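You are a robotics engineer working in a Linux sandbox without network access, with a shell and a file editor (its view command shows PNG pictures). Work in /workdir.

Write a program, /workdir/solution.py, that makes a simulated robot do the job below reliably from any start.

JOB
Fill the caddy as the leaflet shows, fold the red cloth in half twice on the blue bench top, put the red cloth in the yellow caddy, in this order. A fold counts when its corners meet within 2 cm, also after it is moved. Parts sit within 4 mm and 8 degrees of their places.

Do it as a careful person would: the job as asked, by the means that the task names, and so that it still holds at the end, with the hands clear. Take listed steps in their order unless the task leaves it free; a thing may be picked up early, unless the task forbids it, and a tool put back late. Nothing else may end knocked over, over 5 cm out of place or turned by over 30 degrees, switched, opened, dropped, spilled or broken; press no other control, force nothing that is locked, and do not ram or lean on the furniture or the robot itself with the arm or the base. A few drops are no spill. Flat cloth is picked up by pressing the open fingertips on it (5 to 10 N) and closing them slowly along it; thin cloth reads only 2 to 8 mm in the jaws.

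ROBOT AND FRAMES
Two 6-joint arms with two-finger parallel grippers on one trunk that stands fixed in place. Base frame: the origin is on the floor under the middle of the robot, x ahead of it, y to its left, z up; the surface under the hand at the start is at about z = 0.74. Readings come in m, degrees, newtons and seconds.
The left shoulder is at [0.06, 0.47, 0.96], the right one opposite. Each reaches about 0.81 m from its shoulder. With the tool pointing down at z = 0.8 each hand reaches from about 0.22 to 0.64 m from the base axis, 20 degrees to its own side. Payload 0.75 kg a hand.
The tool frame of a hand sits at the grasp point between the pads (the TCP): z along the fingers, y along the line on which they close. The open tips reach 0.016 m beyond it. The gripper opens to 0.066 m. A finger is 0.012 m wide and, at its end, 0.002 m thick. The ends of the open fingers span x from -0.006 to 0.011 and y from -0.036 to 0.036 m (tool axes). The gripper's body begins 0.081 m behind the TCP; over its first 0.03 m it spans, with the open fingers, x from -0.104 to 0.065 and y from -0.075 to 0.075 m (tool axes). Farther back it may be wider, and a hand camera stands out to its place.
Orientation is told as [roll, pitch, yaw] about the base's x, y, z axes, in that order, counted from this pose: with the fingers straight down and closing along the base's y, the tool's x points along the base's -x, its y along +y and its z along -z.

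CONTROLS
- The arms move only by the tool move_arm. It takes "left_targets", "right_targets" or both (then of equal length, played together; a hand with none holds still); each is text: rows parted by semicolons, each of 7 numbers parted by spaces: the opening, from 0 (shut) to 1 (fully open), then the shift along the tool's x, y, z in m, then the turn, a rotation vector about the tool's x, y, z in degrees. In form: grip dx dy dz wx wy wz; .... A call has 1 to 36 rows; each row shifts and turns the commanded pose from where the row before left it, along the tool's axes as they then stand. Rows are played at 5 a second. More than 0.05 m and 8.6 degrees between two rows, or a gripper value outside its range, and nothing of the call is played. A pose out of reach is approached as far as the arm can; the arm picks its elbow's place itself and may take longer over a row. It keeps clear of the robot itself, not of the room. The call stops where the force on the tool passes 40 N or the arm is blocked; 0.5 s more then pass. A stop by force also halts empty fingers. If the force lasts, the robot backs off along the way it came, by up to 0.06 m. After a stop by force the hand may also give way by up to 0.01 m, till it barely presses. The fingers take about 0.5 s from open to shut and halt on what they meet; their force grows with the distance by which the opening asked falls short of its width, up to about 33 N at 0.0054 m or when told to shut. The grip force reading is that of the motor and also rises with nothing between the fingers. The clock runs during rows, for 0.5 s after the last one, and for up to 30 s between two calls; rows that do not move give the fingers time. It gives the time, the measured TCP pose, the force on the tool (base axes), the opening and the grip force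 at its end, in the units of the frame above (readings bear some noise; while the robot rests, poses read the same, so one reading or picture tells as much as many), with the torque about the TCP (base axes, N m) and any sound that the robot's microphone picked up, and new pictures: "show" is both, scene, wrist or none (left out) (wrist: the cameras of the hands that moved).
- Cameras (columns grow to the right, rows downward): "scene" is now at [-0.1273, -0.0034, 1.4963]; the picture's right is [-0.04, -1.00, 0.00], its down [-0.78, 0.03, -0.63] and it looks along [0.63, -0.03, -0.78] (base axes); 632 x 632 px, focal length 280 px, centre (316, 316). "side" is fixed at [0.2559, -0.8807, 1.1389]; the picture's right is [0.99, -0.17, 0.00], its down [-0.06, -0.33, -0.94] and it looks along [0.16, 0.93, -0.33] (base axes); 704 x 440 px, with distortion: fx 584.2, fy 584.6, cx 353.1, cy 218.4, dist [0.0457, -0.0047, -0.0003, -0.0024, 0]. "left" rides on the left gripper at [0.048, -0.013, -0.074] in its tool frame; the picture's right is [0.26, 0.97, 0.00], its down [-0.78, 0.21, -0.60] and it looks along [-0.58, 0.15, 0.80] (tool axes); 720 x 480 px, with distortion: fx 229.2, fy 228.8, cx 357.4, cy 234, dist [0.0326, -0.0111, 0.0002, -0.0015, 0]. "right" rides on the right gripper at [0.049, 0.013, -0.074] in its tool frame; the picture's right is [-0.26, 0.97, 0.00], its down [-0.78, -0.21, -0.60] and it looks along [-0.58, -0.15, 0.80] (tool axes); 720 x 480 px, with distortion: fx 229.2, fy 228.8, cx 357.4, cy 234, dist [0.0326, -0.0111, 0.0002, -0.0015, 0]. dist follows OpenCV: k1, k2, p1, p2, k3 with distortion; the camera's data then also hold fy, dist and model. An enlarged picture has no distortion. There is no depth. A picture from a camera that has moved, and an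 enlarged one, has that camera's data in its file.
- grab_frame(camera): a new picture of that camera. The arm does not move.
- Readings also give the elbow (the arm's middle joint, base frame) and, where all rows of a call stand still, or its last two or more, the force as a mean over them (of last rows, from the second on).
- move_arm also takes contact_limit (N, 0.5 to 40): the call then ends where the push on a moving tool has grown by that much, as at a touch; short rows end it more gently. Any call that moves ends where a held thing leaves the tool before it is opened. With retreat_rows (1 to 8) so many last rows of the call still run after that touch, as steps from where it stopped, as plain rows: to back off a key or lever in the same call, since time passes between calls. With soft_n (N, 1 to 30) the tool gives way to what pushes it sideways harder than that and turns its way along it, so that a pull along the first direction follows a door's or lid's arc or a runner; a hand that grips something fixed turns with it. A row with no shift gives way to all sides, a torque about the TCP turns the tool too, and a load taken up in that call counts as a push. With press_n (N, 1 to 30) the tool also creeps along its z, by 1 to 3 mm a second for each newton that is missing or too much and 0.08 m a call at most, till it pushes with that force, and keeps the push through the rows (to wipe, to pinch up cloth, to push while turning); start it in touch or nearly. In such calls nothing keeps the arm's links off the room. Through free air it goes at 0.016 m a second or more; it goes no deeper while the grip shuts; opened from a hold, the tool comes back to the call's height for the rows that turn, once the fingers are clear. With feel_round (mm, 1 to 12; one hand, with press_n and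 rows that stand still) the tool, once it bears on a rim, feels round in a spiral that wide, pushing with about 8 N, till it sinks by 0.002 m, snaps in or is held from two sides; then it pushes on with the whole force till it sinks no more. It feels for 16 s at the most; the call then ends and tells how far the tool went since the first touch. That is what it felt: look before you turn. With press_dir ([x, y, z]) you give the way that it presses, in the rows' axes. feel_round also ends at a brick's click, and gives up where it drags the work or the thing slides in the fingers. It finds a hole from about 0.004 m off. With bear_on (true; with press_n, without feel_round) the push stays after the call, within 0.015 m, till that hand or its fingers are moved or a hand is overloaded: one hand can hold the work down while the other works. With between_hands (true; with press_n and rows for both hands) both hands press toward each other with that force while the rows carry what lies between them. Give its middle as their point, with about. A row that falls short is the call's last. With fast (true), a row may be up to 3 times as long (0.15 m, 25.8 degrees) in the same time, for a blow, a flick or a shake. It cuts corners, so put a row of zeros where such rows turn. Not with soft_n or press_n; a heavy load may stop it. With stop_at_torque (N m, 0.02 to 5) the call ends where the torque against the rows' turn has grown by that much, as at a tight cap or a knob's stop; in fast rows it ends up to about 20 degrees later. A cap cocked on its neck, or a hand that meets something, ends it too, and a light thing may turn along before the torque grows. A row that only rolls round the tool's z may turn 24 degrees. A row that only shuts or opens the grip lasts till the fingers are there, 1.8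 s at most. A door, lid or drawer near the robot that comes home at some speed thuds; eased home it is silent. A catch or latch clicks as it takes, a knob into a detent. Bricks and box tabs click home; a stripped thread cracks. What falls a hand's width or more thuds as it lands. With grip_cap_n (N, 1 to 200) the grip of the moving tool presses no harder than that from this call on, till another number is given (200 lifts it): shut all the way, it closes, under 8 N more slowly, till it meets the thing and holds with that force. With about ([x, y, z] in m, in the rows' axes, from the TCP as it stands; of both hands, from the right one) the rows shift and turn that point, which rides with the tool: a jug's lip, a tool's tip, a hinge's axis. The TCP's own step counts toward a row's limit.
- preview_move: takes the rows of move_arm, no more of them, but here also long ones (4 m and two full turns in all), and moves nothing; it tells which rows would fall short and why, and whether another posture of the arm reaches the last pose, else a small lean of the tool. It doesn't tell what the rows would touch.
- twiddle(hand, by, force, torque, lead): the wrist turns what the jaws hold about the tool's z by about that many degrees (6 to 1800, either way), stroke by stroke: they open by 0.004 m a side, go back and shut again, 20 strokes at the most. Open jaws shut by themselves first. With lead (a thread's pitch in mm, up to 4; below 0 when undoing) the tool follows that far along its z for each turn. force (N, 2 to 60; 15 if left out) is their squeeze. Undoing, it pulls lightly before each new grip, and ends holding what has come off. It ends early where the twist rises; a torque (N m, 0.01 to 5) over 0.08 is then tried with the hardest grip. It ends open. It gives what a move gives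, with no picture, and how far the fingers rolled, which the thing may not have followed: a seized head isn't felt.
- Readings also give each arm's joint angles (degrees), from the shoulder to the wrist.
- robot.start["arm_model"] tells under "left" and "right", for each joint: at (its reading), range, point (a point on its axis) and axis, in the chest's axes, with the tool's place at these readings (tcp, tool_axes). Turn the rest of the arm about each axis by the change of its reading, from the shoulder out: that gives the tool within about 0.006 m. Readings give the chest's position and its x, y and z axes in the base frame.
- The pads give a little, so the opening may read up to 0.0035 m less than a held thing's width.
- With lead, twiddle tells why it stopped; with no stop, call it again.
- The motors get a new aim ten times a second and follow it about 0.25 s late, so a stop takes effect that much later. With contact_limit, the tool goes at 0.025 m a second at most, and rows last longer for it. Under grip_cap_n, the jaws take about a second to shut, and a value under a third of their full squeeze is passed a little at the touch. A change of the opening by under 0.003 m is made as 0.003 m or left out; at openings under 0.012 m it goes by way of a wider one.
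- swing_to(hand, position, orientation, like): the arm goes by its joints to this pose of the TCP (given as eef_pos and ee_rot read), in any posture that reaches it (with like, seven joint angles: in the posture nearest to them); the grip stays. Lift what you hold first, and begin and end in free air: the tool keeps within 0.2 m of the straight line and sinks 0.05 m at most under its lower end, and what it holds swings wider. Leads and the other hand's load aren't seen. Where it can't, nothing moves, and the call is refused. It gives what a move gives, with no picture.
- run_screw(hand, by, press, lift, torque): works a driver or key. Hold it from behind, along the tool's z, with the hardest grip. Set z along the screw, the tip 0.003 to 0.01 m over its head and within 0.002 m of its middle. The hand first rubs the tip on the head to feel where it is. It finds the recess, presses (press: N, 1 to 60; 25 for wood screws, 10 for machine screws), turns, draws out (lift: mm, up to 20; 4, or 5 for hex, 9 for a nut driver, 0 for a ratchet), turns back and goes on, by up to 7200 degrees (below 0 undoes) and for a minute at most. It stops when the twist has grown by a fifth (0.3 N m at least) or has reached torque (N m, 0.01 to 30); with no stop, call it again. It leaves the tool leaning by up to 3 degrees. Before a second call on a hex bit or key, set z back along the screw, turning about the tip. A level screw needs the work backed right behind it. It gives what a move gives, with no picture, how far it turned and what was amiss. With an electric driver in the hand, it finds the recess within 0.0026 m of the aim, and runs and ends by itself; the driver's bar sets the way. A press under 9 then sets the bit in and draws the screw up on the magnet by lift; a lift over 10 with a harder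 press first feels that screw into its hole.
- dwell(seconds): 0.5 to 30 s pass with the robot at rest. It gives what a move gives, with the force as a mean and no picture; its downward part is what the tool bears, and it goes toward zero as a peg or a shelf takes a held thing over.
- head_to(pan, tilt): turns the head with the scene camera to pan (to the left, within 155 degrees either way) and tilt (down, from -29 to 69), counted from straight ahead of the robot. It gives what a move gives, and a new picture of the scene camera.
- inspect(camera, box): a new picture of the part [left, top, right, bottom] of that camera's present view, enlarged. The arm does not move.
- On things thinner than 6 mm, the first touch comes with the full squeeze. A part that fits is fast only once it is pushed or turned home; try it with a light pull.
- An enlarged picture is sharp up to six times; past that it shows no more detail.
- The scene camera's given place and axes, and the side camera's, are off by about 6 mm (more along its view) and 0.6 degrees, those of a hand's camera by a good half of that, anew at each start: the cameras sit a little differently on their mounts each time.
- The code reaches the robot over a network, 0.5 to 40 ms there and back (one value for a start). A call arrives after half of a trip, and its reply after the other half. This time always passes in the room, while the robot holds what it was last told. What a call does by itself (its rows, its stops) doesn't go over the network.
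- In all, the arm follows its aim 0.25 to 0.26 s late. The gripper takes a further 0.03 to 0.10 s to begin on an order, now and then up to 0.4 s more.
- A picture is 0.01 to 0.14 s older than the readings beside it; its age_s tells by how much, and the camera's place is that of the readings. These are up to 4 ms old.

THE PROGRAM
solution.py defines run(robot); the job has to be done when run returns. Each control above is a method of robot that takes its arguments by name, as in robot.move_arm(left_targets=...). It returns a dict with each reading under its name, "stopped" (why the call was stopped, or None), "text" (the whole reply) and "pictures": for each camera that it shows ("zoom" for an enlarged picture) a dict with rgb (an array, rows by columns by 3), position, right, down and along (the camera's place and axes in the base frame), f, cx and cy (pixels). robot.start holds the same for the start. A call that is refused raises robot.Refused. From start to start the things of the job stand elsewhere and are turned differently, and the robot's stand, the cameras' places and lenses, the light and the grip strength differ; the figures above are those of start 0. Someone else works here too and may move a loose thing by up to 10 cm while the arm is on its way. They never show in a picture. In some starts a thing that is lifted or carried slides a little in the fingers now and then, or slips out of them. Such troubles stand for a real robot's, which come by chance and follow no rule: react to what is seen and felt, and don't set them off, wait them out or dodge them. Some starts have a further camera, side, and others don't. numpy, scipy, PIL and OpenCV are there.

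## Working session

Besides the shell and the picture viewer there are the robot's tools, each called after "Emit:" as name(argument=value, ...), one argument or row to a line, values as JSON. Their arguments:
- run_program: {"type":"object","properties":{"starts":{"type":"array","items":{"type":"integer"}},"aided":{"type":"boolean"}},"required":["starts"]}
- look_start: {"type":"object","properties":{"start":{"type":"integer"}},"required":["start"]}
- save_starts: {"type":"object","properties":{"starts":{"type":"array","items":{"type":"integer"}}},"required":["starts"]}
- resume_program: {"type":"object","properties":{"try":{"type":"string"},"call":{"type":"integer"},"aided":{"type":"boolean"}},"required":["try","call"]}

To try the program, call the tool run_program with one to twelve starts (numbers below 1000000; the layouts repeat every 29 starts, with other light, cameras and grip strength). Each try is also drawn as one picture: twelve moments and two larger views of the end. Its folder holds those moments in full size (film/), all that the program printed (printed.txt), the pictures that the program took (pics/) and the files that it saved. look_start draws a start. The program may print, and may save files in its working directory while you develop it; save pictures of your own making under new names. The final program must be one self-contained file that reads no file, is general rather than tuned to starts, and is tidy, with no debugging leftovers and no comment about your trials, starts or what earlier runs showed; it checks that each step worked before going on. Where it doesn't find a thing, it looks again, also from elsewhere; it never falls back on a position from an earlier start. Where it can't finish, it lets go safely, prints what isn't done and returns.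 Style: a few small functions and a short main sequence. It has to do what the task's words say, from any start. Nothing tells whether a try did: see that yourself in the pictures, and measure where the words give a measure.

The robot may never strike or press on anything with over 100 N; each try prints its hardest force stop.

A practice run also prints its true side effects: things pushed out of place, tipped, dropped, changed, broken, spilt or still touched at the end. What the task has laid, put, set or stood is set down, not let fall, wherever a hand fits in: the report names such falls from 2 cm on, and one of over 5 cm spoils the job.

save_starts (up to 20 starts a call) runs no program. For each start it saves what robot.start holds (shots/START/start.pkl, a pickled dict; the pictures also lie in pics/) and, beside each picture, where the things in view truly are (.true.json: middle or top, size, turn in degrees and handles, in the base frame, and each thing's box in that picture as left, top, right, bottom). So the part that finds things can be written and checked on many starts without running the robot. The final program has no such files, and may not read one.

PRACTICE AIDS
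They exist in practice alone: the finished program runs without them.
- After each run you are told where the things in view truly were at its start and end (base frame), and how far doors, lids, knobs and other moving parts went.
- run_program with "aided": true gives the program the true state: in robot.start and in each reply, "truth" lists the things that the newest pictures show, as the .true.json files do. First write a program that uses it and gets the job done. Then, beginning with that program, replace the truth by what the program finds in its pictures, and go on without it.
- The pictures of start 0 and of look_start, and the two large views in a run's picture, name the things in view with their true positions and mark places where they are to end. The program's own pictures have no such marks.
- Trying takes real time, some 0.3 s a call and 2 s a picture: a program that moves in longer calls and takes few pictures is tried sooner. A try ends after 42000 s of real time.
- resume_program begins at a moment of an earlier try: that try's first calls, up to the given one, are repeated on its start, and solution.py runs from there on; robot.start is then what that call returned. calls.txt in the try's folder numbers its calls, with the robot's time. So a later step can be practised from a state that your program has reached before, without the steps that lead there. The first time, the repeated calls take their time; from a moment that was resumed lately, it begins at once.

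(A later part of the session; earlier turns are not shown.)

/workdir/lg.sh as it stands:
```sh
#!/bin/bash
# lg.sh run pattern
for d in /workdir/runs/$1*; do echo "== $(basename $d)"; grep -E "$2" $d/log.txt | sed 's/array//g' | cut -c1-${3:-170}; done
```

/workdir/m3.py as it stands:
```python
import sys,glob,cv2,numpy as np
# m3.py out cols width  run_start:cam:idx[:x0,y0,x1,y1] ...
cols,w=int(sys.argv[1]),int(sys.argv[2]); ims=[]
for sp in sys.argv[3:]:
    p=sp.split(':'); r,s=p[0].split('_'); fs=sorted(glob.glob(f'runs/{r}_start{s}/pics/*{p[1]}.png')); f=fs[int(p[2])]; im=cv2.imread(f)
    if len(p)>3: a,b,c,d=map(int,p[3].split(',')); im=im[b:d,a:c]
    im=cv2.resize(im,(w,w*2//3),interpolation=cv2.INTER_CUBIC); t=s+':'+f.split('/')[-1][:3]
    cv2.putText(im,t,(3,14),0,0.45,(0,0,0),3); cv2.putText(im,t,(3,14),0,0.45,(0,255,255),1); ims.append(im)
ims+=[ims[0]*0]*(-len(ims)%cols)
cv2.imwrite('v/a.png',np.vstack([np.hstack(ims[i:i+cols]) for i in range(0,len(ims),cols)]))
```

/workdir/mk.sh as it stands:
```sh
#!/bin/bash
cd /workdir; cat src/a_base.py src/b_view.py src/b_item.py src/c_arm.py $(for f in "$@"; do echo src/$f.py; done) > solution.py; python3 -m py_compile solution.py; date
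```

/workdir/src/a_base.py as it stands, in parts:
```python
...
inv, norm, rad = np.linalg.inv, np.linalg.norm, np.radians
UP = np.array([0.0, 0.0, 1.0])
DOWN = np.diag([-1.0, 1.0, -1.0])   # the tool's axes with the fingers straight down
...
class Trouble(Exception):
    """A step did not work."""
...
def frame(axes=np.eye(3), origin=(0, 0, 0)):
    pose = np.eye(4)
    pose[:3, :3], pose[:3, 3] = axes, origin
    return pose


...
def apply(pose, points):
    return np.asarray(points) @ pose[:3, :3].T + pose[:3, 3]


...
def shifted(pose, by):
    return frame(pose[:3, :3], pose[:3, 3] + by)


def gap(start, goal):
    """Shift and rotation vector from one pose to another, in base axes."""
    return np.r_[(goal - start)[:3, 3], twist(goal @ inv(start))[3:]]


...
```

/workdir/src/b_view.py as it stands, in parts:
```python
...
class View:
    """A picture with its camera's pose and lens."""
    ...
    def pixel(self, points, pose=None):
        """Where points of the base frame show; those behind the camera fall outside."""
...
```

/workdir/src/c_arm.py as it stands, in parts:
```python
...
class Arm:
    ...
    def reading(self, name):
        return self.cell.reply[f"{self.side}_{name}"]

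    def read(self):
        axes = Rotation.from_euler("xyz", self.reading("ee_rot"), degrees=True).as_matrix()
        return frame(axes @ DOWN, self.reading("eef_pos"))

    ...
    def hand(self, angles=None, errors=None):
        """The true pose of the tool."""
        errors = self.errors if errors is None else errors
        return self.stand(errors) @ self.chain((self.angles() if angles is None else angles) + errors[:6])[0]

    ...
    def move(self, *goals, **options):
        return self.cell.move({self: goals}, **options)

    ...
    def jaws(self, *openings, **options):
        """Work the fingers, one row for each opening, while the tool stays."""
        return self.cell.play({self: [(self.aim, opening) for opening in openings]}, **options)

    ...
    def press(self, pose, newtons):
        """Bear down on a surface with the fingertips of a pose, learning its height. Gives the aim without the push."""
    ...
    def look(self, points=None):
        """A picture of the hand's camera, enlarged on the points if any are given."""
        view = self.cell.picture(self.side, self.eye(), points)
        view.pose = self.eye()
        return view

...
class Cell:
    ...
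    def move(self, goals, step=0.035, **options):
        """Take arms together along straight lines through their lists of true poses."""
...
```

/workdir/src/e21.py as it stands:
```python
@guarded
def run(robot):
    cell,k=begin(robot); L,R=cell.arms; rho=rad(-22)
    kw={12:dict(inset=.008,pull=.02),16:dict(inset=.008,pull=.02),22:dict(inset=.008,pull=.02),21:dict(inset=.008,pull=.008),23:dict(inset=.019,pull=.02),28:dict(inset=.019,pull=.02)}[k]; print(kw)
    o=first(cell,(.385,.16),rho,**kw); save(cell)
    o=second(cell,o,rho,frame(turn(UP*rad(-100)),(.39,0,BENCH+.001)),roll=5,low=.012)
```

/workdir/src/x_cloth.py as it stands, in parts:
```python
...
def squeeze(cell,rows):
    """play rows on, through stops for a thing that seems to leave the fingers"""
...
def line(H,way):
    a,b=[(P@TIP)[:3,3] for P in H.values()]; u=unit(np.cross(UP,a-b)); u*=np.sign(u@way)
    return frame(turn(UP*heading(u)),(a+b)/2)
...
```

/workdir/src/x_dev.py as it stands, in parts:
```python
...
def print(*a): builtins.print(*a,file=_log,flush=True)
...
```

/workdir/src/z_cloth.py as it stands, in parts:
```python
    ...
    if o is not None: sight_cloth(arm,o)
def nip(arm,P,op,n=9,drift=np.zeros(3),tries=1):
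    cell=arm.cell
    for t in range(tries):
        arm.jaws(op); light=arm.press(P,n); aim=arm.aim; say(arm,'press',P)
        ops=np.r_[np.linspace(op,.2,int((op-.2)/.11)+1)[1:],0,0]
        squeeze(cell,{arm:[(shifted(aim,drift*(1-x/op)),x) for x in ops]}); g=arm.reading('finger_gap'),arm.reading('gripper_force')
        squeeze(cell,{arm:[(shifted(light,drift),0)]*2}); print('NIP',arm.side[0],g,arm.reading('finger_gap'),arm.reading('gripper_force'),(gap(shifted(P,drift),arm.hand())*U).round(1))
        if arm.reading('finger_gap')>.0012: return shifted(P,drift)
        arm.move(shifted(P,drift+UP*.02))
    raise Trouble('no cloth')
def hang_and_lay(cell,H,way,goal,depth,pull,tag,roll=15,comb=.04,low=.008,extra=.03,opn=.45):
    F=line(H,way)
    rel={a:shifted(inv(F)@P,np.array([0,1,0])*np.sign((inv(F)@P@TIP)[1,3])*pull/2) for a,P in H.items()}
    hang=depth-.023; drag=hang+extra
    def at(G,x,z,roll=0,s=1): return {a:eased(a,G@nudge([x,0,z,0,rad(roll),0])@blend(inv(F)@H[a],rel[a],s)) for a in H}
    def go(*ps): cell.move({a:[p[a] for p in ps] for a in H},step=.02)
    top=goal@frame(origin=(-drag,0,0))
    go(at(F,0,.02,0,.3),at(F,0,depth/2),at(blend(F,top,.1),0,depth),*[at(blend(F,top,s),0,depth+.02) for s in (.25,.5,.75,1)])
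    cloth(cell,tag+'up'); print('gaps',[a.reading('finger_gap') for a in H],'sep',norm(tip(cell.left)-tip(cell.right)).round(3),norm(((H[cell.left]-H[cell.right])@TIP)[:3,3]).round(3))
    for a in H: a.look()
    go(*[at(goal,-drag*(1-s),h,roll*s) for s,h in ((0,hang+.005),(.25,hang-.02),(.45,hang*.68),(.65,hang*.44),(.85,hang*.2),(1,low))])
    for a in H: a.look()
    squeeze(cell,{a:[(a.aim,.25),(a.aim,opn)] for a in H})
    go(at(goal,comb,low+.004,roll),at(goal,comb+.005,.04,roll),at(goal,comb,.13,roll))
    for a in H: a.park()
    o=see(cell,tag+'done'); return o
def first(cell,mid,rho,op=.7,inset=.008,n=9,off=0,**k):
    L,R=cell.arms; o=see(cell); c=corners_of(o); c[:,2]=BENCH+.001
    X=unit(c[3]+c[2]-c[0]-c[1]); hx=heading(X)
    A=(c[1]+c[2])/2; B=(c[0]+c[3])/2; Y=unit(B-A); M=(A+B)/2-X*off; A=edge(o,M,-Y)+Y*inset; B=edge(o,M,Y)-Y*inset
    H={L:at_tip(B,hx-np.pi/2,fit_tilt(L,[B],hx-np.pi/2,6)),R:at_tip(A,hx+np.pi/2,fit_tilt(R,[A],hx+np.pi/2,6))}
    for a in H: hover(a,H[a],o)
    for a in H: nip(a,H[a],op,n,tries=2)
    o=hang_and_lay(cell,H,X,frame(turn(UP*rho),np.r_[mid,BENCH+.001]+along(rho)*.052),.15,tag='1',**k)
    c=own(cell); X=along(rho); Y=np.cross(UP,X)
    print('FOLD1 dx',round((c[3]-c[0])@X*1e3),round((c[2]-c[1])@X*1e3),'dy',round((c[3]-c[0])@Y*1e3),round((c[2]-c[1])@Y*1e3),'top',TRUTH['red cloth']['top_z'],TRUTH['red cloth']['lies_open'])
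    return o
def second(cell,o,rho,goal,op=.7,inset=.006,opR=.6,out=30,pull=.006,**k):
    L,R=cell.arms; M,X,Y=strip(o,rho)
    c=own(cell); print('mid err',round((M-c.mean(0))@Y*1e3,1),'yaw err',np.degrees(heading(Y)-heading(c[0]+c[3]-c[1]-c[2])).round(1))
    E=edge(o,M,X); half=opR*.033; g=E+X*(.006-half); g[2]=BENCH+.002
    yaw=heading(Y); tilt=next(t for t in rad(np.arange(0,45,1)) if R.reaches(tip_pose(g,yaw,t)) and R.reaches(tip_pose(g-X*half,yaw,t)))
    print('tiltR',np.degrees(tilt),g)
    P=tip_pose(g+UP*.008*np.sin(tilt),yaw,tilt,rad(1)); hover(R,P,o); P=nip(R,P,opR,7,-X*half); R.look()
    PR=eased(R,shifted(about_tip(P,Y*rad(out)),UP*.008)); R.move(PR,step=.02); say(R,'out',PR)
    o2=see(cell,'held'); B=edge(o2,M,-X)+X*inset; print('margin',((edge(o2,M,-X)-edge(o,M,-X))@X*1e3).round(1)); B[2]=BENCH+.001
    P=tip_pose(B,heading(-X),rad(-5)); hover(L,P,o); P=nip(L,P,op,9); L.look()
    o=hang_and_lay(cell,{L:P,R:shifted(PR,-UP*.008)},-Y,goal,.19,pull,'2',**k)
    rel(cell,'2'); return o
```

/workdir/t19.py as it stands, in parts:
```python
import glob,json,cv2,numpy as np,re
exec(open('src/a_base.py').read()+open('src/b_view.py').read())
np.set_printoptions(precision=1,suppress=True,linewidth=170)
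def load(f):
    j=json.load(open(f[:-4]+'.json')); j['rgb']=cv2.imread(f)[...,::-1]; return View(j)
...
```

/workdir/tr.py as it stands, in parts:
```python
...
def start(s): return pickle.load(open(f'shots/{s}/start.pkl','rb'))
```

Emit:
resume_program(
  try="032_start23",
  call=37,
  aided=true,
)

```text
start 23: the program ran to its end; ended at 55 s after 10 calls; force stops 0; side effects: tap cloth is still touched; picture: runs/033_start23/film.png
truly, at the start (base frame, m): red capped bottle middle [0.268, -0.536, 0.782], turned 158.0 degrees; green capped bottle middle [0.476, -0.12, 0.782], turned 154.0 degrees; blue capped bottle middle [0.276, -0.342, 0.782], turned -62.0 degrees; purple capped bottle middle [0.237, -0.421, 0.782], turned -87.0 degrees; small spirit bottle middle [0.385, -0.136, 0.785], turned 146.0 degrees; thermometer case middle [0.615, -0.082, 0.807], turned -71.0 degrees; black labelling marker middle [0.599, -0.037, 0.807], turned -71.0 degrees; red cloth middle [0.385, 0.134, 0.741], its own corners [[0.227, 0.329, 0.741], [0.236, -0.053, 0.742], [0.534, -0.055, 0.741], [0.526, 0.327, 0.741]], 100% lying open; blue bench top top [0.56, 0.005, 0.74], turned -90.0 degrees; yellow caddy top [0.453, -0.36, 0.745], turned 12.0 degrees; pen stand middle [0.607, -0.06, 0.755], turned -71.0 degrees; yellow caddy middle [0.48, -0.354, 0.757], turned 12.0 degrees; leaflet middle [0.773, 0.085, 0.873], turned -90.0 degrees
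truly, at the end (base frame, m): red capped bottle middle [0.268, -0.536, 0.782], turned 158.0 degrees; green capped bottle middle [0.476, -0.12, 0.782], turned 154.0 degrees; blue capped bottle middle [0.276, -0.342, 0.782], turned -62.0 degrees; purple capped bottle middle [0.237, -0.421, 0.782], turned -87.0 degrees; small spirit bottle middle [0.385, -0.136, 0.785], turned 146.0 degrees; thermometer case middle [0.615, -0.082, 0.807], turned -71.0 degrees; black labelling marker middle [0.599, -0.037, 0.807], turned -71.0 degrees; red cloth middle [0.382, 0.142, 0.742], its own corners [[0.246, 0.34, 0.741], [0.236, -0.043, 0.742], [0.534, -0.042, 0.741], [0.496, 0.337, 0.741]], 97% lying open; blue bench top top [0.56, 0.005, 0.74], turned -90.0 degrees; yellow caddy top [0.453, -0.36, 0.745], turned 12.0 degrees; pen stand middle [0.607, -0.06, 0.755], turned -71.0 degrees; yellow caddy middle [0.48, -0.354, 0.757], turned 12.0 degrees; leaflet middle [0.773, 0.085, 0.873], turned -90.0 degrees
start 46.1 0.0053 3.5 None
dwell 47.1 0.0051 3.3 None
dwell 48.1 0.0049 2.7 None
dwell 49.2 0.0048 2.6 None
0 50.4 0.0026 23.2 None
0 51.1 0.0026 23.0 None
cap 51.9 0.0026 23.0 None
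cap 52.6 0.0026 23.0 None
up 53.3 0.0026 22.7 None
up 54.0 0.0026 23.3 None
up 54.8 0.0026 22.7 None
```

```bash
cd /workdir && cat > t21.py <<'E'
import json,cv2,numpy as np
exec(open('src/a_base.py').read()+open('src/b_view.py').read())
f='start0/pics/000_side.png'; j=json.load(open(f[:-4]+'.json')); im=cv2.imread(f); j['rgb']=im[...,::-1]; v=View(j)
P=frame(Rotation.from_euler('xyz',[-.6,.4,0],degrees=True).as_matrix()@DOWN,[0.3178,-0.1568,1.0498])
S=4; big=cv2.resize(im,None,fx=S,fy=S,interpolation=cv2.INTER_CUBIC)
def px(p): return tuple(((v.pixel(apply(P,p))+.5)*S).astype(int))
for a in (30,38,45,50,56,-38,-43):
    d=np.array([np.cos(rad(a))*np.sign(a),0,-abs(np.sin(rad(a)))]); t=np.array([.0085*np.sign(a)+.0025,0,.016])
    cv2.line(big,px(t),px(t+d*.2),(0,255,255),1); cv2.putText(big,str(a),px(t+d*.14),0,.6,(0,0,255),2)
cv2.circle(big,px([.049,.013,-.074]),4,(0,255,0),-1)
c=px([0,0,-.06]); cv2.imwrite('v/a.png',big[max(0,c[1]-330):c[1]+330,max(0,c[0]-500):c[0]+500])
E
python3 t21.py
```

```text
(no output)
```

View /workdir/v/a.png

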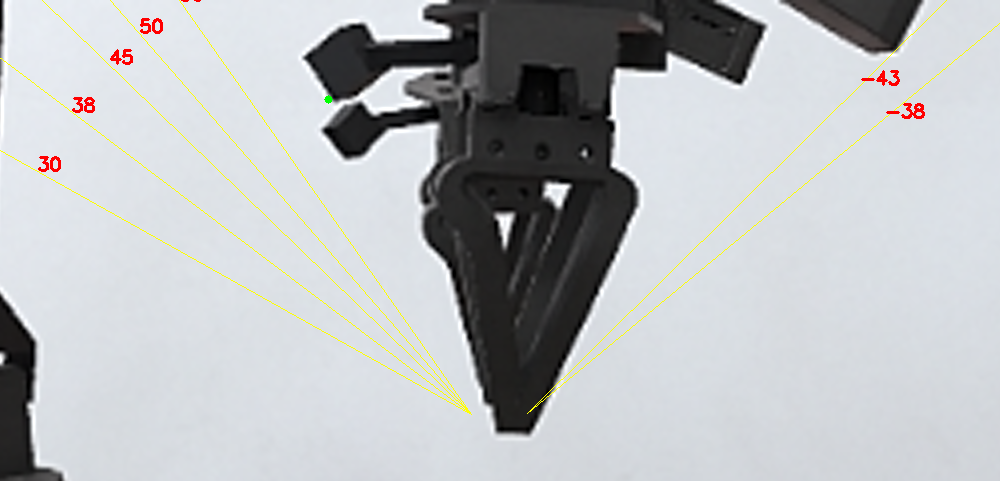

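```bash
cd /workdir && python3 - <<'E'
s=open('src/z_cloth.py').read()
a=s.index('def nip('); b=s.index('def hang_and_lay')
s=s[:a]+'''def nip(cell,H,op,n=9,drift=np.zeros(3)):
    light={}
    for a,P in H.items():
        a.jaws(op); light[a]=a.press(P,n); say(a,'press',P)
    ops=np.r_[np.linspace(op,.2,int((op-.2)/.11)+1)[1:],0,0]
    squeeze(cell,{a:[(shifted(a.aim,drift*(1-x/op)),x) for x in ops] for a in H})
    squeeze(cell,{a:[(shifted(light[a],drift),0)] for a in H})
    for i in range(6):
        if all(a.reading('gripper_force')>14 for a in H): break
        squeeze(cell,{a:[(a.aim,0)] for a in H})
    for a,P in H.items(): print('NIP',a.side[0],i,a.reading('finger_gap'),a.reading('gripper_force'),(gap(shifted(P,drift),a.hand())*U).round(1))
    if min(a.reading('finger_gap') for a in H)<.0012: raise Trouble('no cloth')
'''+s[b:]
s=s.replace("    for a in H: nip(a,H[a],op,n,tries=2)\n","    nip(cell,H,op,n)\n")
s=s.replace("np.arange(0,45,1)","np.arange(0,53,1)").replace("P=nip(R,P,opR,7,-X*half);","nip(cell,{R:P},opR,7,-X*half); P=shifted(P,-X*half);").replace("P=nip(L,P,op,9);","L.jaws(op); L.move(shifted(P,UP*.012)); L.look(); nip(cell,{L:P},op,9);")
open('src/z_cloth.py','w').write(s)
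s=open('src/e21.py').read()
s=s.replace("21:dict(inset=.008,pull=.008)","21:dict(inset=.012,pull=.025)").replace("(.385,.16)","(.385,.14)")
open('src/e21.py','w').write(s)
E
./mk.sh x_dev x_cloth y_cloth z_cloth e21
```

```text
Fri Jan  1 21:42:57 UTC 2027
```

Emit:
run_program(
  starts=[12,16,22,21,23,28],
  aided=true,
)

```text
start 12: the program ran to its end; ended at 64 s after 54 calls; force stops 0; side effects: tap cloth is still touched; picture: runs/034_start12/film.png
truly, at the start (base frame, m): red capped bottle middle [0.269, -0.446, 0.782], turned -63.0 degrees; green capped bottle middle [0.274, -0.356, 0.782], turned -107.0 degrees; blue capped bottle middle [0.263, -0.554, 0.782], turned -49.0 degrees; purple capped bottle middle [0.42, -0.227, 0.782], turned 9.0 degrees; small spirit bottle middle [0.35, -0.222, 0.785], turned 122.0 degrees; thermometer case middle [0.643, -0.229, 0.807], turned -94.0 degrees; black labelling marker middle [0.646, -0.181, 0.807], turned -94.0 degrees; red cloth middle [0.415, 0.072, 0.741], its own corners [[0.259, 0.269, 0.741], [0.263, -0.113, 0.742], [0.562, -0.119, 0.741], [0.558, 0.263, 0.741]], 100% lying open; blue bench top top [0.56, -0.095, 0.74], turned -90.0 degrees; yellow caddy top [0.467, -0.477, 0.745], turned 75.0 degrees; yellow caddy middle [0.474, -0.45, 0.757], turned 75.0 degrees; leaflet middle [0.682, 0.089, 0.873], turned -89.0 degrees; pen stand middle [0.645, -0.205, 0.755], turned -94.0 degrees
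truly, at the end (base frame, m): red capped bottle middle [0.269, -0.446, 0.782], turned -63.0 degrees; green capped bottle middle [0.274, -0.356, 0.782], turned -107.0 degrees; blue capped bottle middle [0.263, -0.554, 0.782], turned -49.0 degrees; purple capped bottle middle [0.42, -0.227, 0.782], turned 9.0 degrees; small spirit bottle middle [0.35, -0.222, 0.785], turned 122.0 degrees; thermometer case middle [0.643, -0.229, 0.807], turned -94.0 degrees; black labelling marker middle [0.646, -0.181, 0.807], turned -94.0 degrees; red cloth middle [0.298, 0.23, 0.776], its own corners [[0.393, 0.385, 0.754], [0.23, 0.095, 0.741], [0.219, 0.063, 0.741], [0.378, 0.373, 0.749]], 23% lying open; blue bench top top [0.56, -0.095, 0.74], turned -90.0 degrees; yellow caddy top [0.467, -0.477, 0.745], turned 75.0 degrees; leaflet middle [0.682, 0.089, 0.873], turned -89.0 degrees

start 16: the program ran to its end; ended at 68 s after 57 calls; force stops 0; side effects: tap cloth is still touched; picture: runs/034_start16/film.png
truly, at the start (base frame, m): red capped bottle middle [0.245, -0.377, 0.782], turned -179.0 degrees; green capped bottle middle [0.29, -0.186, 0.782], turned -55.0 degrees; blue capped bottle middle [0.268, -0.467, 0.782], turned 67.0 degrees; purple capped bottle middle [0.285, -0.256, 0.782], turned -70.0 degrees; small spirit bottle middle [0.296, -0.33, 0.785], turned 51.0 degrees; thermometer case middle [0.594, -0.124, 0.807], turned -88.0 degrees; black labelling marker middle [0.593, -0.076, 0.807], turned -88.0 degrees; red cloth middle [0.383, 0.118, 0.741], its own corners [[0.239, 0.324, 0.741], [0.221, -0.058, 0.742], [0.518, -0.081, 0.741], [0.537, 0.3, 0.741]], 100% lying open; blue bench top top [0.56, 0.005, 0.74], turned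 -90.0 degrees; yellow caddy top [0.521, -0.32, 0.745], turned -121.0 degrees; yellow caddy middle [0.507, -0.344, 0.757], turned -121.0 degrees; pen stand middle [0.593, -0.1, 0.755], turned -88.0 degrees; leaflet middle [0.765, 0.106, 0.873], turned -94.0 degrees
truly, at the end (base frame, m): red capped bottle middle [0.245, -0.377, 0.782], turned -179.0 degrees; green capped bottle middle [0.29, -0.186, 0.782], turned -55.0 degrees; blue capped bottle middle [0.268, -0.467, 0.782], turned 67.0 degrees; purple capped bottle middle [0.285, -0.256, 0.782], turned -70.0 degrees; small spirit bottle middle [0.296, -0.33, 0.785], turned 51.0 degrees; thermometer case middle [0.594, -0.124, 0.807], turned -88.0 degrees; black labelling marker middle [0.593, -0.076, 0.807], turned -88.0 degrees; red cloth middle [0.334, 0.273, 0.769], its own corners [[0.436, 0.407, 0.746], [0.272, 0.137, 0.741], [0.263, 0.123, 0.754], [0.387, 0.391, 0.742]], 25% lying open; blue bench top top [0.56, 0.005, 0.74], turned -90.0 degrees; yellow caddy top [0.521, -0.32, 0.745], turned -121.0 degrees; pen stand middle [0.593, -0.1, 0.755], turned -88.0 degrees; leaflet middle [0.765, 0.106, 0.873], turned -94.0 degrees

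start 22: the program ran to its end; ended at 123 s after 95 calls; force stops 0; side effects: none; picture: runs/034_start22/film.png
truly, at the start (base frame, m): red capped bottle middle [0.297, -0.306, 0.782], turned -107.0 degrees; green capped bottle middle [0.274, -0.135, 0.782], turned -90.0 degrees; blue capped bottle middle [0.319, -0.209, 0.782], turned -173.0 degrees; purple capped bottle middle [0.34, -0.522, 0.782], turned 178.0 degrees; small spirit bottle middle [0.29, -0.4, 0.785], turned 161.0 degrees; thermometer case middle [0.663, -0.127, 0.807], turned -81.0 degrees; black labelling marker middle [0.655, -0.08, 0.807], turned -81.0 degrees; red cloth middle [0.388, 0.114, 0.741], its own corners [[0.209, 0.29, 0.741], [0.261, -0.089, 0.742], [0.558, -0.057, 0.741], [0.506, 0.321, 0.741]], 100% lying open; blue bench top top [0.56, 0.005, 0.74], turned -90.0 degrees; yellow caddy top [0.554, -0.321, 0.745], turned 172.0 degrees; yellow caddy middle [0.526, -0.317, 0.757], turned 172.0 degrees; pen stand middle [0.659, -0.104, 0.755], turned -81.0 degrees; leaflet middle [0.727, 0.201, 0.873], turned -99.0 degrees
truly, at the end (base frame, m): red capped bottle middle [0.297, -0.306, 0.782], turned -107.0 degrees; green capped bottle middle [0.274, -0.135, 0.782], turned -90.0 degrees; blue capped bottle middle [0.319, -0.209, 0.782], turned -173.0 degrees; purple capped bottle middle [0.34, -0.522, 0.782], turned 178.0 degrees; small spirit bottle middle [0.29, -0.4, 0.785], turned 161.0 degrees; thermometer case middle [0.663, -0.127, 0.807], turned -81.0 degrees; black labelling marker middle [0.655, -0.08, 0.807], turned -81.0 degrees; red cloth middle [0.43, 0.038, 0.753], its own corners [[0.338, 0.175, 0.741], [0.4, 0.123, 0.741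], [0.459, 0.102, 0.741], [0.565, 0.106, 0.745]], 37% lying open; blue bench top top [0.56, 0.005, 0.74], turned -90.0 degrees; yellow caddy top [0.554, -0.321, 0.745], turned 172.0 degrees

start 21: the program ran to its end; ended at 70 s after 60 calls; force stops 0; side effects: tap cloth is still touched; picture: runs/034_start21/film.png
truly, at the start (base frame, m): red capped bottle middle [0.276, -0.443, 0.782], turned 178.0 degrees; green capped bottle middle [0.284, -0.244, 0.782], turned 101.0 degrees; blue capped bottle middle [0.326, -0.587, 0.782], turned 141.0 degrees; purple capped bottle middle [0.334, -0.172, 0.782], turned 89.0 degrees; small spirit bottle middle [0.439, -0.173, 0.785], turned -179.0 degrees; thermometer case middle [0.614, -0.236, 0.807], turned -87.0 degrees; black labelling marker middle [0.612, -0.188, 0.807], turned -87.0 degrees; red cloth middle [0.377, 0.079, 0.741], its own corners [[0.209, 0.266, 0.741], [0.237, -0.115, 0.742], [0.536, -0.102, 0.741], [0.508, 0.278, 0.741]], 100% lying open; blue bench top top [0.56, -0.045, 0.74], turned -90.0 degrees; yellow caddy top [0.447, -0.434, 0.745], turned 91.0 degrees; yellow caddy middle [0.447, -0.406, 0.757], turned 91.0 degrees; pen stand middle [0.613, -0.212, 0.755], turned -87.0 degrees
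truly, at the end (base frame, m): red capped bottle middle [0.276, -0.443, 0.782], turned 178.0 degrees; green capped bottle middle [0.284, -0.244, 0.782], turned 101.0 degrees; blue capped bottle middle [0.326, -0.587, 0.782], turned 141.0 degrees; purple capped bottle middle [0.334, -0.172, 0.782], turned 89.0 degrees; small spirit bottle middle [0.439, -0.173, 0.785], turned -179.0 degrees; thermometer case middle [0.614, -0.236, 0.807], turned -87.0 degrees; black labelling marker middle [0.612, -0.188, 0.807], turned -87.0 degrees; red cloth middle [0.267, 0.131, 0.764], its own corners [[0.337, 0.319, 0.741], [0.204, -0.016, 0.741], [0.199, -0.045, 0.743], [0.343, 0.288, 0.741]], 29% lying open; blue bench top top [0.56, -0.045, 0.74], turned -90.0 degrees; yellow caddy top [0.447, -0.434, 0.745], turned 91.0 degrees; leaflet middle [0.719, 0.143, 0.873], turned -103.0 degrees; yellow caddy middle [0.447, -0.406, 0.757], turned 91.0 degrees; pen stand middle [0.613, -0.212, 0.755], turned -87.0 degrees

start 23: the program ran to its end; ended at 133 s after 108 calls; force stops 0; side effects: none; picture: runs/034_start23/film.png
truly, at the start (base frame, m): red capped bottle middle [0.268, -0.536, 0.782], turned 158.0 degrees; green capped bottle middle [0.476, -0.12, 0.782], turned 154.0 degrees; blue capped bottle middle [0.276, -0.342, 0.782], turned -62.0 degrees; purple capped bottle middle [0.237, -0.421, 0.782], turned -87.0 degrees; small spirit bottle middle [0.385, -0.136, 0.785], turned 146.0 degrees; thermometer case middle [0.615, -0.082, 0.807], turned -71.0 degrees; black labelling marker middle [0.599, -0.037, 0.807], turned -71.0 degrees; red cloth middle [0.385, 0.134, 0.741], its own corners [[0.227, 0.329, 0.741], [0.236, -0.053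, 0.742], [0.534, -0.055, 0.741], [0.526, 0.327, 0.741]], 100% lying open; blue bench top top [0.56, 0.005, 0.74], turned -90.0 degrees; yellow caddy top [0.453, -0.36, 0.745], turned 12.0 degrees; pen stand middle [0.607, -0.06, 0.755], turned -71.0 degrees; yellow caddy middle [0.48, -0.354, 0.757], turned 12.0 degrees; leaflet middle [0.773, 0.085, 0.873], turned -90.0 degrees
truly, at the end (base frame, m): red capped bottle middle [0.268, -0.536, 0.782], turned 158.0 degrees; green capped bottle middle [0.419, -0.173, 0.758], turned -18.0 degrees; blue capped bottle middle [0.276, -0.342, 0.782], turned -62.0 degrees; purple capped bottle middle [0.237, -0.421, 0.782], turned -87.0 degrees; small spirit bottle middle [0.385, -0.136, 0.785], turned 146.0 degrees; thermometer case middle [0.615, -0.082, 0.807], turned -71.0 degrees; black labelling marker middle [0.599, -0.037, 0.807], turned -71.0 degrees; red cloth middle [0.417, 0.037, 0.754], its own corners [[0.384, 0.153, 0.741], [0.345, 0.079, 0.741], [0.373, 0.078, 0.741], [0.482, 0.113, 0.741]], 25% lying open; blue bench top top [0.56, 0.005, 0.74], turned -90.0 degrees; yellow caddy top [0.453, -0.36, 0.745], turned 12.0 degrees

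start 28: the program ran to its end; ended at 92 s after 79 calls; force stops 0; side effects: none; picture: runs/034_start28/film.png
truly, at the start (base frame, m): red capped bottle middle [0.336, -0.406, 0.782], turned -97.0 degrees; green capped bottle middle [0.446, -0.541, 0.782], turned -136.0 degrees; blue capped bottle middle [0.352, -0.308, 0.782], turned -153.0 degrees; purple capped bottle middle [0.453, -0.121, 0.782], turned -34.0 degrees; small spirit bottle middle [0.337, -0.247, 0.785], turned 89.0 degrees; thermometer case middle [0.589, -0.17, 0.807], turned -99.0 degrees; black labelling marker middle [0.596, -0.122, 0.807], turned -99.0 degrees; red cloth middle [0.419, 0.154, 0.741], its own corners [[0.247, 0.337, 0.741], [0.284, -0.044, 0.742], [0.582, -0.024, 0.741], [0.545, 0.356, 0.741]], 100% lying open; blue bench top top [0.56, 0.005, 0.74], turned -90.0 degrees; yellow caddy top [0.593, -0.339, 0.745], turned -178.0 degrees; pen stand middle [0.593, -0.146, 0.755], turned -99.0 degrees; yellow caddy middle [0.565, -0.34, 0.757], turned -178.0 degrees; leaflet middle [0.758, 0.078, 0.873], turned -88.0 degrees
truly, at the end (base frame, m): red capped bottle middle [0.336, -0.406, 0.782], turned -97.0 degrees; green capped bottle middle [0.446, -0.541, 0.782], turned -136.0 degrees; blue capped bottle middle [0.352, -0.308, 0.782], turned -153.0 degrees; purple capped bottle middle [0.453, -0.121, 0.782], turned -34.0 degrees; small spirit bottle middle [0.337, -0.247, 0.785], turned 89.0 degrees; thermometer case middle [0.589, -0.17, 0.807], turned -99.0 degrees; black labelling marker middle [0.596, -0.122, 0.807], turned -99.0 degrees; red cloth middle [0.389, 0.171, 0.742], its own corners [[0.404, 0.382, 0.743], [0.252, 0.031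, 0.743], [0.258, 0.019, 0.741], [0.408, 0.368, 0.741]], 53% lying open; blue bench top top [0.56, 0.005, 0.74], turned -90.0 degrees; yellow caddy top [0.593, -0.339, 0.745], turned -178.0 degrees; pen stand middle [0.593, -0.146, 0.755], turned -99.0 degrees; leaflet middle [0.758, 0.078, 0.873], turned -88.0 degrees
```

```bash
cd /workdir && ./lg.sh 034 'NIP|STOP|FOLD1|gaps|\.Trouble|Error|Iteration|up cloth|mid err|tiltR|margin|rel|TEXT' 150;  python3 m3.py 5 380 034_22:zoom:10 034_22:left:-4:120,40,600,360 034_22:left:-3:120,40,600,360 034_22:zoom:11 034_22:zoom:12 034_23:zoom:10 034_23:left:-4:120,40,600,360 034_23:left:-3:120,40,600,360 034_23:zoom:11 034_23:zoom:12
```

```text
== 034_start12
NIP l 5 0.0022 24.1 [ 0.6 -1.5  0.9 -0.6 -0.2  0.1]
NIP r 5 0.003 3.4 [-0.5 -1.8  0.9  0.2 -0.3 -0. ]
1up cloth [[363, 375, 41], [214, 24, 40], [213, 13, 44], [361, 359, 38]] 0.928 0.1
gaps [0.0022, 0.003] sep 0.38 0.366
STOP 63.5 stopped in row 4 (right hand): the held thing left the tool; the commanded pose is now the measured one
<run_path>.Trouble: stopped in row 4 (right hand): the held thing left the tool; the commanded pose is now the measured one
== 034_start16
NIP l 5 0.0021 28.5 [ 2.1 -5.   1.4 -0.4 -0.6 -0.7]
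NIP r 5 0.0028 8.4 [ 0.2 -2.9  0.2 -0.1  0.1 -0. ]
1up cloth [[362, 362, 44], [215, 17, 47], [218, 5, 52], [362, 339, 40]] 0.932 0.12
gaps [0.0021, 0.0028] sep 0.369 0.365
STOP 68.4 stopped in row 5 (right hand): the held thing left the tool; the commanded pose is now the measured one
<run_path>.Trouble: stopped in row 5 (right hand): the held thing left the tool; the commanded pose is now the measured one
== 034_start21
STOP 51.5 stopped in row 4 (left hand): the held thing left the tool; the commanded pose is now the measured one
NIP l 5 0.0026 5.9 [ 3.  -6.3  1.8 -0.3 -0.6  0. ]
NIP r 5 0.0022 32.9 [-2.6  3.3  0.7  0.4  0.2 -0. ]
1up cloth [[354, 355, 35], [211, 8, 53], [212, -3, 57], [352, 337, 36]] 0.939 0.1
gaps [0.0026, 0.0019] sep 0.371 0.357
STOP 69.9 stopped in row 5 (left hand): the held thing left the tool; the commanded pose is now the measured one
<run_path>.Trouble: stopped in row 5 (left hand): the held thing left the tool; the commanded pose is now the measured one
== 034_start22
STOP 45.1 stopped in row 3 (left hand): the held thing left the tool; the commanded pose is now the measured one
NIP l 0 0.0018 29.9 [ 0.9 -0.5  0.4  0.1 -0.1 -0.2]
NIP r 0 0.0023 30.4 [-3.9  0.4  0.4  0.  -0.3 -0.1]
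1up cloth [[367, 354, 31], [206, 11, 54], [216, 7, 53], [398, 338, 81]] 0.937 0.11
gaps [0.0016, 0.0022] sep 0.372 0.366
FOLD1 dx 58 10 dy -2 1 top 0.759 0.53
mid err 1.1 yaw err 4.1
tiltR 46.0 [0.453 0.147 0.742]
NIP r 0 0.0021 29.2 [ 4.3 -1.2  0.6  0.5 -0.3 -0.4]
margin 3.7
STOP 98.5 stopped in row 3 (left hand): the held thing left the tool; the commanded pose is now the measured one
NIP l 0 0.0024 29.7 [ 4.7 -4.7  0.4 -0.3 -0.6  0.1]
2up cloth [[384, 221, 43], [361, 203, 48], [497, 156, 2], [530, 198, 28]] 0.974 0.16
gaps [0.0024, 0.002] sep 0.116 0.112
2 rel [[0, 0, 0], [62, -52, 0], [121, -73, 0], [227, -70, 4]] SPREAD 237 open 0.37
== 034_start23
STOP 49.5 stopped in row 2 (left hand): the held thing left the tool; the commanded pose is now the measured one
NIP l 5 0.0029 5.7 [ 0.4 -1.5  1.2  0.1 -0.3 -0.2]
NIP r 5 0.0026 23.4 [-0.9  2.2  3.1  0.5 -0.5 -0. ]
1up cloth [[354, 365, 43], [216, 14, 50], [218, 1, 53], [349, 341, 39]] 0.936 0.1
gaps [0.0029, 0.0026] sep 0.353 0.344
FOLD1 dx 4 12 dy -17 -10 top 0.759 0.53
mid err 3.2 yaw err -0.5
tiltR 33.0 [0.439 0.117 0.742]
NIP r 0 0.0022 22.9 [ 5.1  0.4  0.4  0.9  0.  -0.9]
margin 0.9
NIP l 1 0.002 22.5 [ 2.6 -3.5  1.  -0.3 -0.3  0.2]
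2up cloth [[453, 260, 80], [360, 204, 38], [398, 184, 1], [514, 173, 51]] 0.986 0.15
gaps [0.002, 0.0022] sep 0.11 0.11
2 rel [[0, 0, 0], [-39, -74, 0], [-11, -75, 0], [98, -40, 0]] SPREAD 141 open 0.25
== 034_start28
NIP l 5 0.0039 5.8 [-1.5 -0.2  0.3 -0.6  0.2 -0.3]
NIP r 5 0.0031 2.4 [2.  4.1 1.5 0.5 0.  0.2]
1up cloth [[371, 373, 42], [228, 23, 39], [227, 10, 45], [374, 356, 42]] 0.928 0.09
gaps [0.0031, 0.0024] sep 0.363 0.343
FOLD1 dx 9 10 dy -12 -10 top 0.762 0.53
mid err 0.8 yaw err 0.8
tiltR 41.0 [0.448 0.139 0.742]
TEXT 83.0 right hand out of reach, approached as far as the arm can: row 3 (row 3: joint 2 at its end (1 is at the shoulder); short by 0.008 m and 0.0
TEXT 84.0 right hand out of reach, approached as far as the arm can: row 2 (row 2: joint 2 at its end (1 is at the shoulder); short by 0.021 m and 1.0
TEXT 90.1 right hand out of reach, approached as far as the arm can: row 1 (row 1: joint 2 at its end (1 is at the shoulder); short by 0.008 m and 0.0
<run_path>.Trouble: the right hand can't reach [0.46 0.14 0.76]
```

View /workdir/v/a.png

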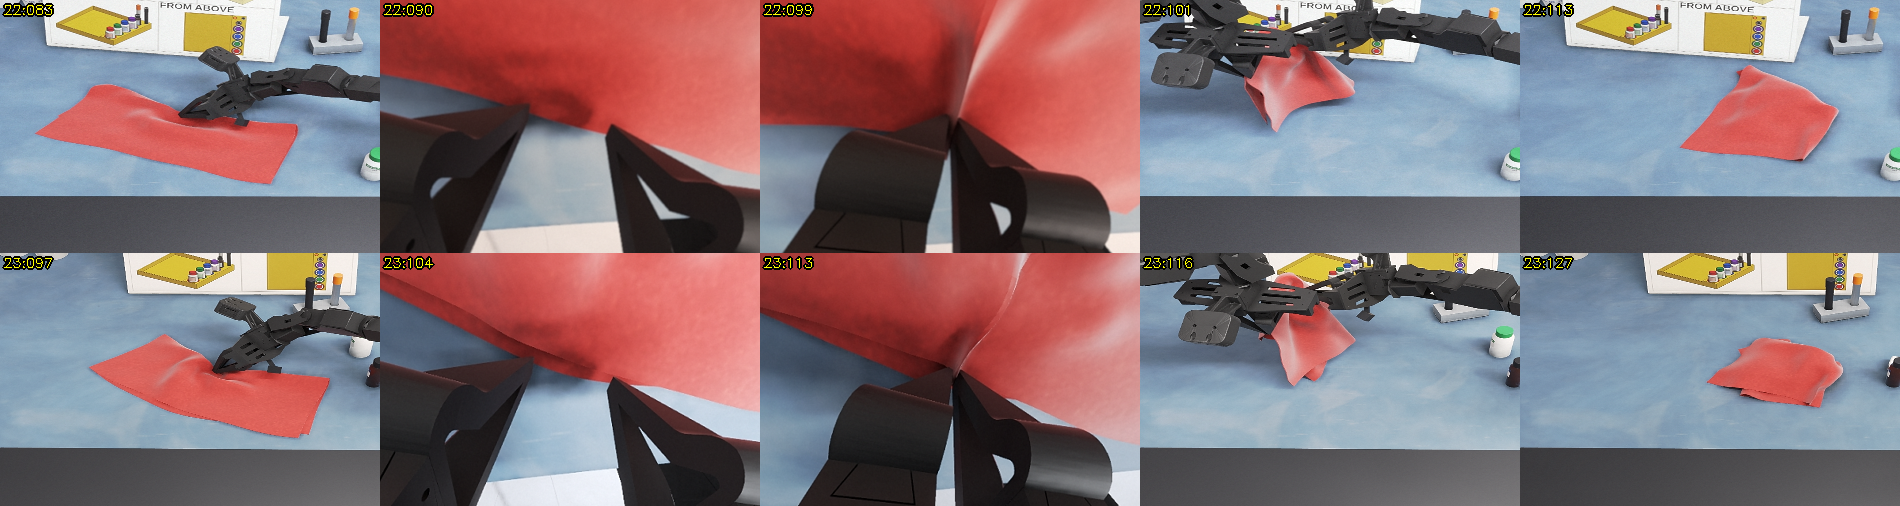

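```bash
cd /workdir && python3 m3.py 4 480 034_22:left:3:150,0,570,280 034_22:left:4:150,0,570,280 034_22:zoom:8:0,100,632,521 034_22:zoom:9:0,100,632,521 034_28:left:3:150,0,570,280 034_28:left:4:150,0,570,280 034_28:right:3:150,0,570,280 034_28:right:4:150,0,570,280 034_21:right:3:150,0,570,280 034_21:left:3:150,0,570,280 034_23:left:3:150,0,570,280 034_23:right:3:150,0,570,280; grep -n -E 'press|NIP' runs/034_start28/log.txt | cut -c1-60 | head -4; sed -n 40,58p runs/034_start28/calls.txt | tr '\n' ';'
cat > solution.py <<'E'
def run(robot):
    def show(t,r): print(t,r['time_s'],r['left_finger_gap'],r['left_gripper_force'],r['right_finger_gap'],r['right_gripper_force'],r.get('stopped'))
    show('start',robot.start); Z='0 0 0 0 0 0 0'
    show('L0',robot.move_arm(left_targets=Z))
    show('L0',robot.move_arm(left_targets=Z))
    show('Rcap',robot.move_arm(right_targets=Z,grip_cap_n=25))
    show('Rcap',robot.move_arm(right_targets=Z))
    show('L.05',robot.move_arm(left_targets='0.03 0 0 0 0 0 0;'+Z))
    show('dwell',robot.dwell(seconds=.5))
    show('both',robot.move_arm(left_targets=Z,right_targets=Z))
    show('L0',robot.move_arm(left_targets=Z))
E
```

```text
13:press l t 37.6 [0.399 0.307 0.757] [-0.8  0.  -0.2 -0.2  
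14:press r t 48.0 [ 0.431 -0.032  0.757] [ 1.5  1.1 -0.4 -0.
15:NIP l 5 0.0039 5.8 [-1.5 -0.2  0.3 -0.6  0.2 -0.3]
16:NIP r 5 0.0031 2.4 [2.  4.1 1.5 0.5 0.  0.2]
40 44.0 s move_arm;41 44.8 s move_arm;42 45.5 s move_arm;43 46.7 s move_arm;44 48.0 s move_arm;45 54.8 s move_arm;46 55.5 s move_arm;47 56.3 s move_arm;48 57.0 s move_arm;49 57.8 s move_arm;50 58.5 s move_arm;51 59.3 s move_arm;52 60.0 s move_arm;53 65.0 s move_arm;54 65.0 s inspect;55 65.1 s grab_frame;56 65.1 s grab_frame;57 69.0 s move_arm;58 69.1 s grab_frame;
```

View /workdir/v/a.png

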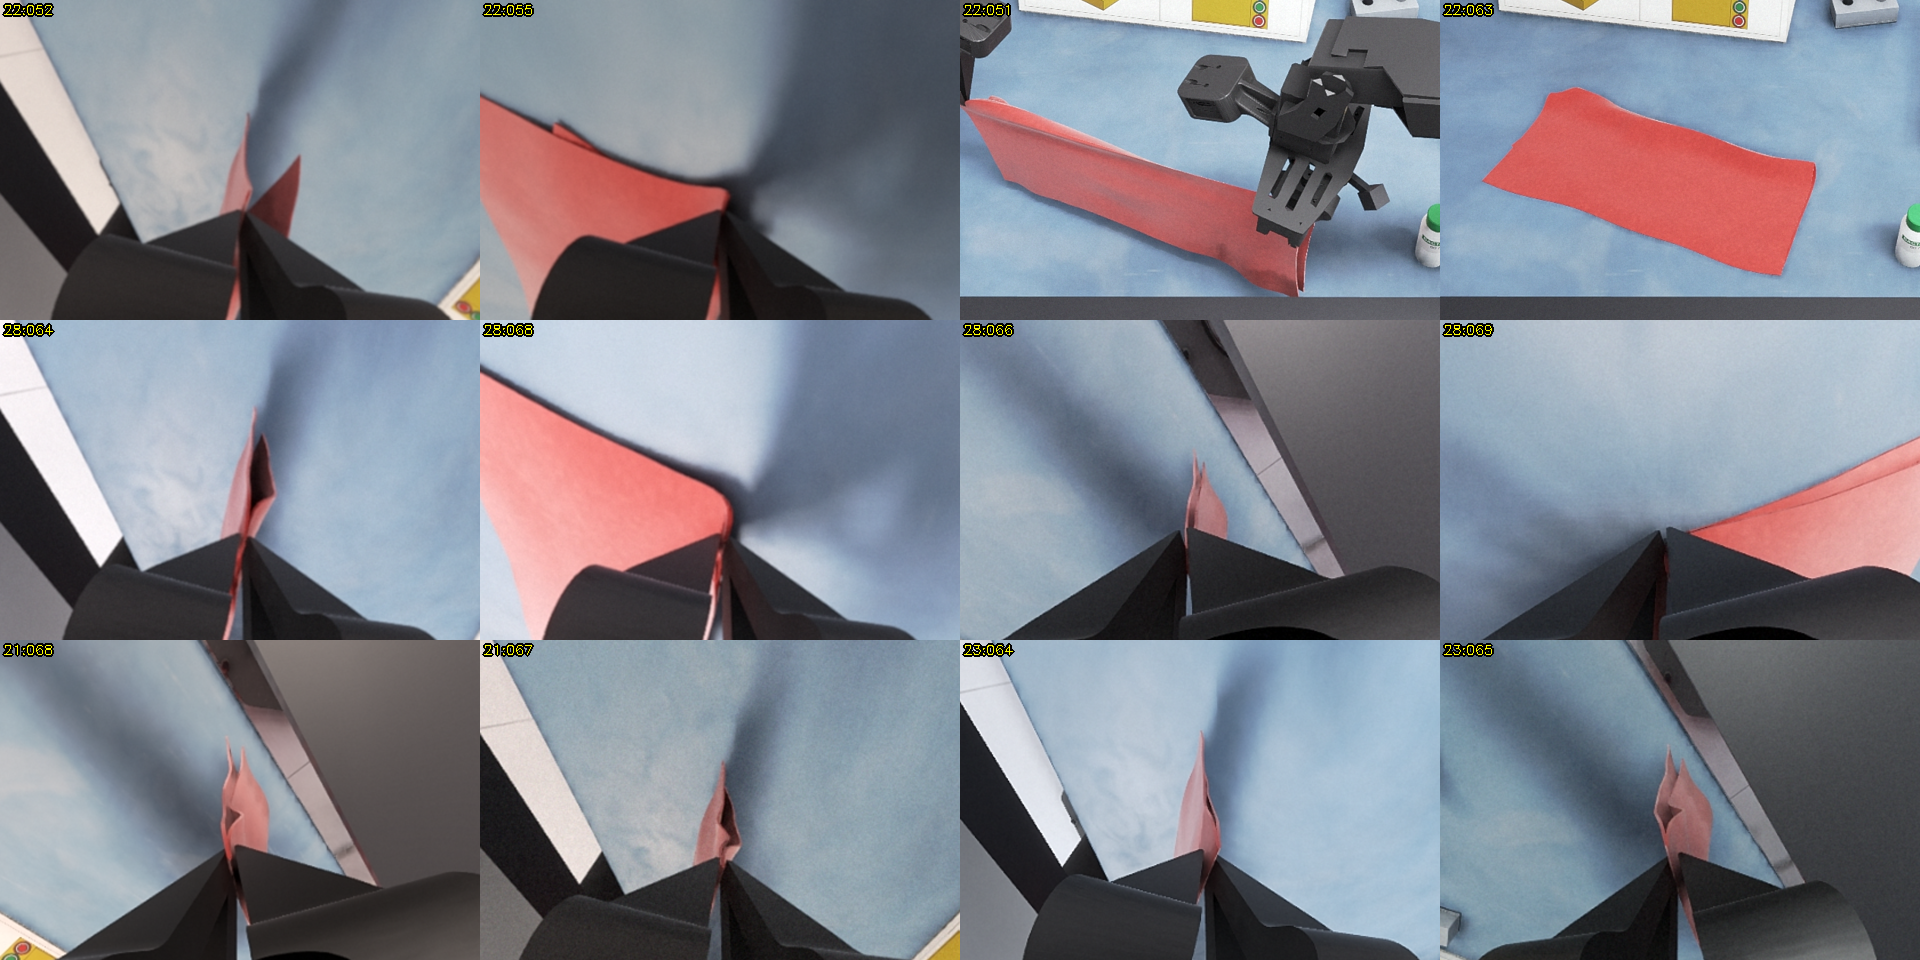

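```bash
cd /workdir && cat > t20.py <<'E'
import glob,re,numpy as np
for d in sorted(glob.glob('runs/02[4-9]*')+glob.glob('runs/03*')):
    try: t=open(d+'/log.txt').read()
    except: continue
    u=re.search(r'1up cloth (\[\[.*\]\]) .*\n(.*)',t)
    if not u: continue
    a=np.array(eval(u[1])); pre=t[:u.start()]
    st=re.findall(r'row (\d+) \((\w)',pre); F=re.findall(r'press (\w) t .* F \[.*, (\S+)\] gap',pre)
    print(d[5:].replace('start',''),'L',a[0,2],a[3,2],'R',a[1,2],a[2,2],''.join(x+y for x,y in st),F,end=' | ' )
E
python3 t20.py | sed "s/[][']//g; s/[(),]//g" | fold -w 220
```

```text
024_12 L 44 39 R 47 48  r 11.7 l 14.2 | 024_16 L 56 55 R 43 46  r 12.8 l 12.9 | 024_19 L 43 42 R 41 45  r 12.5 l 12.4 | 024_21 L 41 40 R 44 46  r 14.3 l 15.2 | 024_22 L 47 43 R 59 70 4l r 16.0 l 20.6 | 024_6 L 46 43 R 45
 48  r 15.4 l 10.3 | 025_12 L 44 39 R 59 58  r 13.5 l 16.9 | 025_16 L 62 53 R 59 61 4l r 11.0 l 13.0 | 025_19 L 44 42 R 41 41  r 15.2 l 18.3 | 025_21 L 39 38 R 45 45  r 14.3 l 19.4 | 025_22 L 45 70 R 54 51  r 16.1 l 13.4
 | 025_6 L 45 44 R 50 49  r 14.2 l 10.4 | 026_12 L 43 39 R 61 59  r 15.1 l 16.1 | 026_16 L 41 38 R 44 43  r 15.6 l 14.1 | 026_19 L 54 48 R 62 68 5l r 17.0 l 10.7 | 026_21 L 44 40 R 44 44  r 11.2 l 18.2 | 026_22 L 42 30 R
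 50 52  r 11.7 l 25.3 | 026_23 L 43 42 R 48 47  r 15.8 l 16.0 | 026_28 L 41 40 R 46 45  r 15.5 l 14.2 | 026_6 L 47 42 R 49 49  r 9.7 l 10.9 | 027_12 L 43 40 R 48 46  r 12.8 l 15.8 | 027_16 L 41 40 R 44 46  r 10.7 l 9.1 |
 027_21 L 56 53 R 67 68 5l r 14.7 l 11.9 | 027_23 L 43 41 R 47 45  r 17.2 l 9.4 | 027_28 L 42 42 R 47 48  r 11.7 l 12.3 | 028_12 L 43 39 R 48 49  r 8.9 l 14.8 | 028_14 L 31 27 R 32 34  r 20.3 l 21.2 | 028_15 L 46 41 R 44
 44  r 10.7 l 10.9 | 028_16 L 53 48 R 41 40  r 12.0 l 9.3 | 028_19 L 41 40 R 54 54  r 14.6 l 17.8 | 028_21 L 48 46 R 49 50  r 16.5 l 13.3 | 028_22 L 44 42 R 58 60 4l r 11.1 l 25.2 | 028_23 L 39 36 R 44 43  r 18.1 l 14.8 
| 028_28 L 44 44 R 54 57  r 15.4 l 14.5 | 028_6 L 48 46 R 43 43  r 16.5 l 14.7 | 029_12 L 35 33 R 45 45  r 11.6 l 18.4 | 029_16 L 39 60 R 47 49  r 16.2 l 14.4 | 029_21 L 53 51 R 56 59 4l r 14.8 l 12.8 | 029_23 L 32 27 R 
46 46  r 10.8 l 13.6 | 029_28 L 44 31 R 45 46  r 17.3 l 17.3 | 032_12 L 41 38 R 37 44  l 19.1 r 21.1 | 032_23 L 42 39 R 46 47 4l l 23.9 r 17.5 | 032_28 L 42 39 R 40 45  l 20.9 r 20.0 | 034_12 L 41 38 R 40 44  l 24.9 r 21
.2 | 034_16 L 44 40 R 47 52  l 14.3 r 18.3 | 034_21 L 35 36 R 53 57 4l l 19.2 r 20.1 | 034_22 L 31 81 R 54 53 3l l 20.4 r 23.0 | 034_23 L 43 39 R 50 53 2l l 26.9 r 19.9 | 034_28 L 42 42 R 39 45  l 21.1 r 14.7 | 
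```

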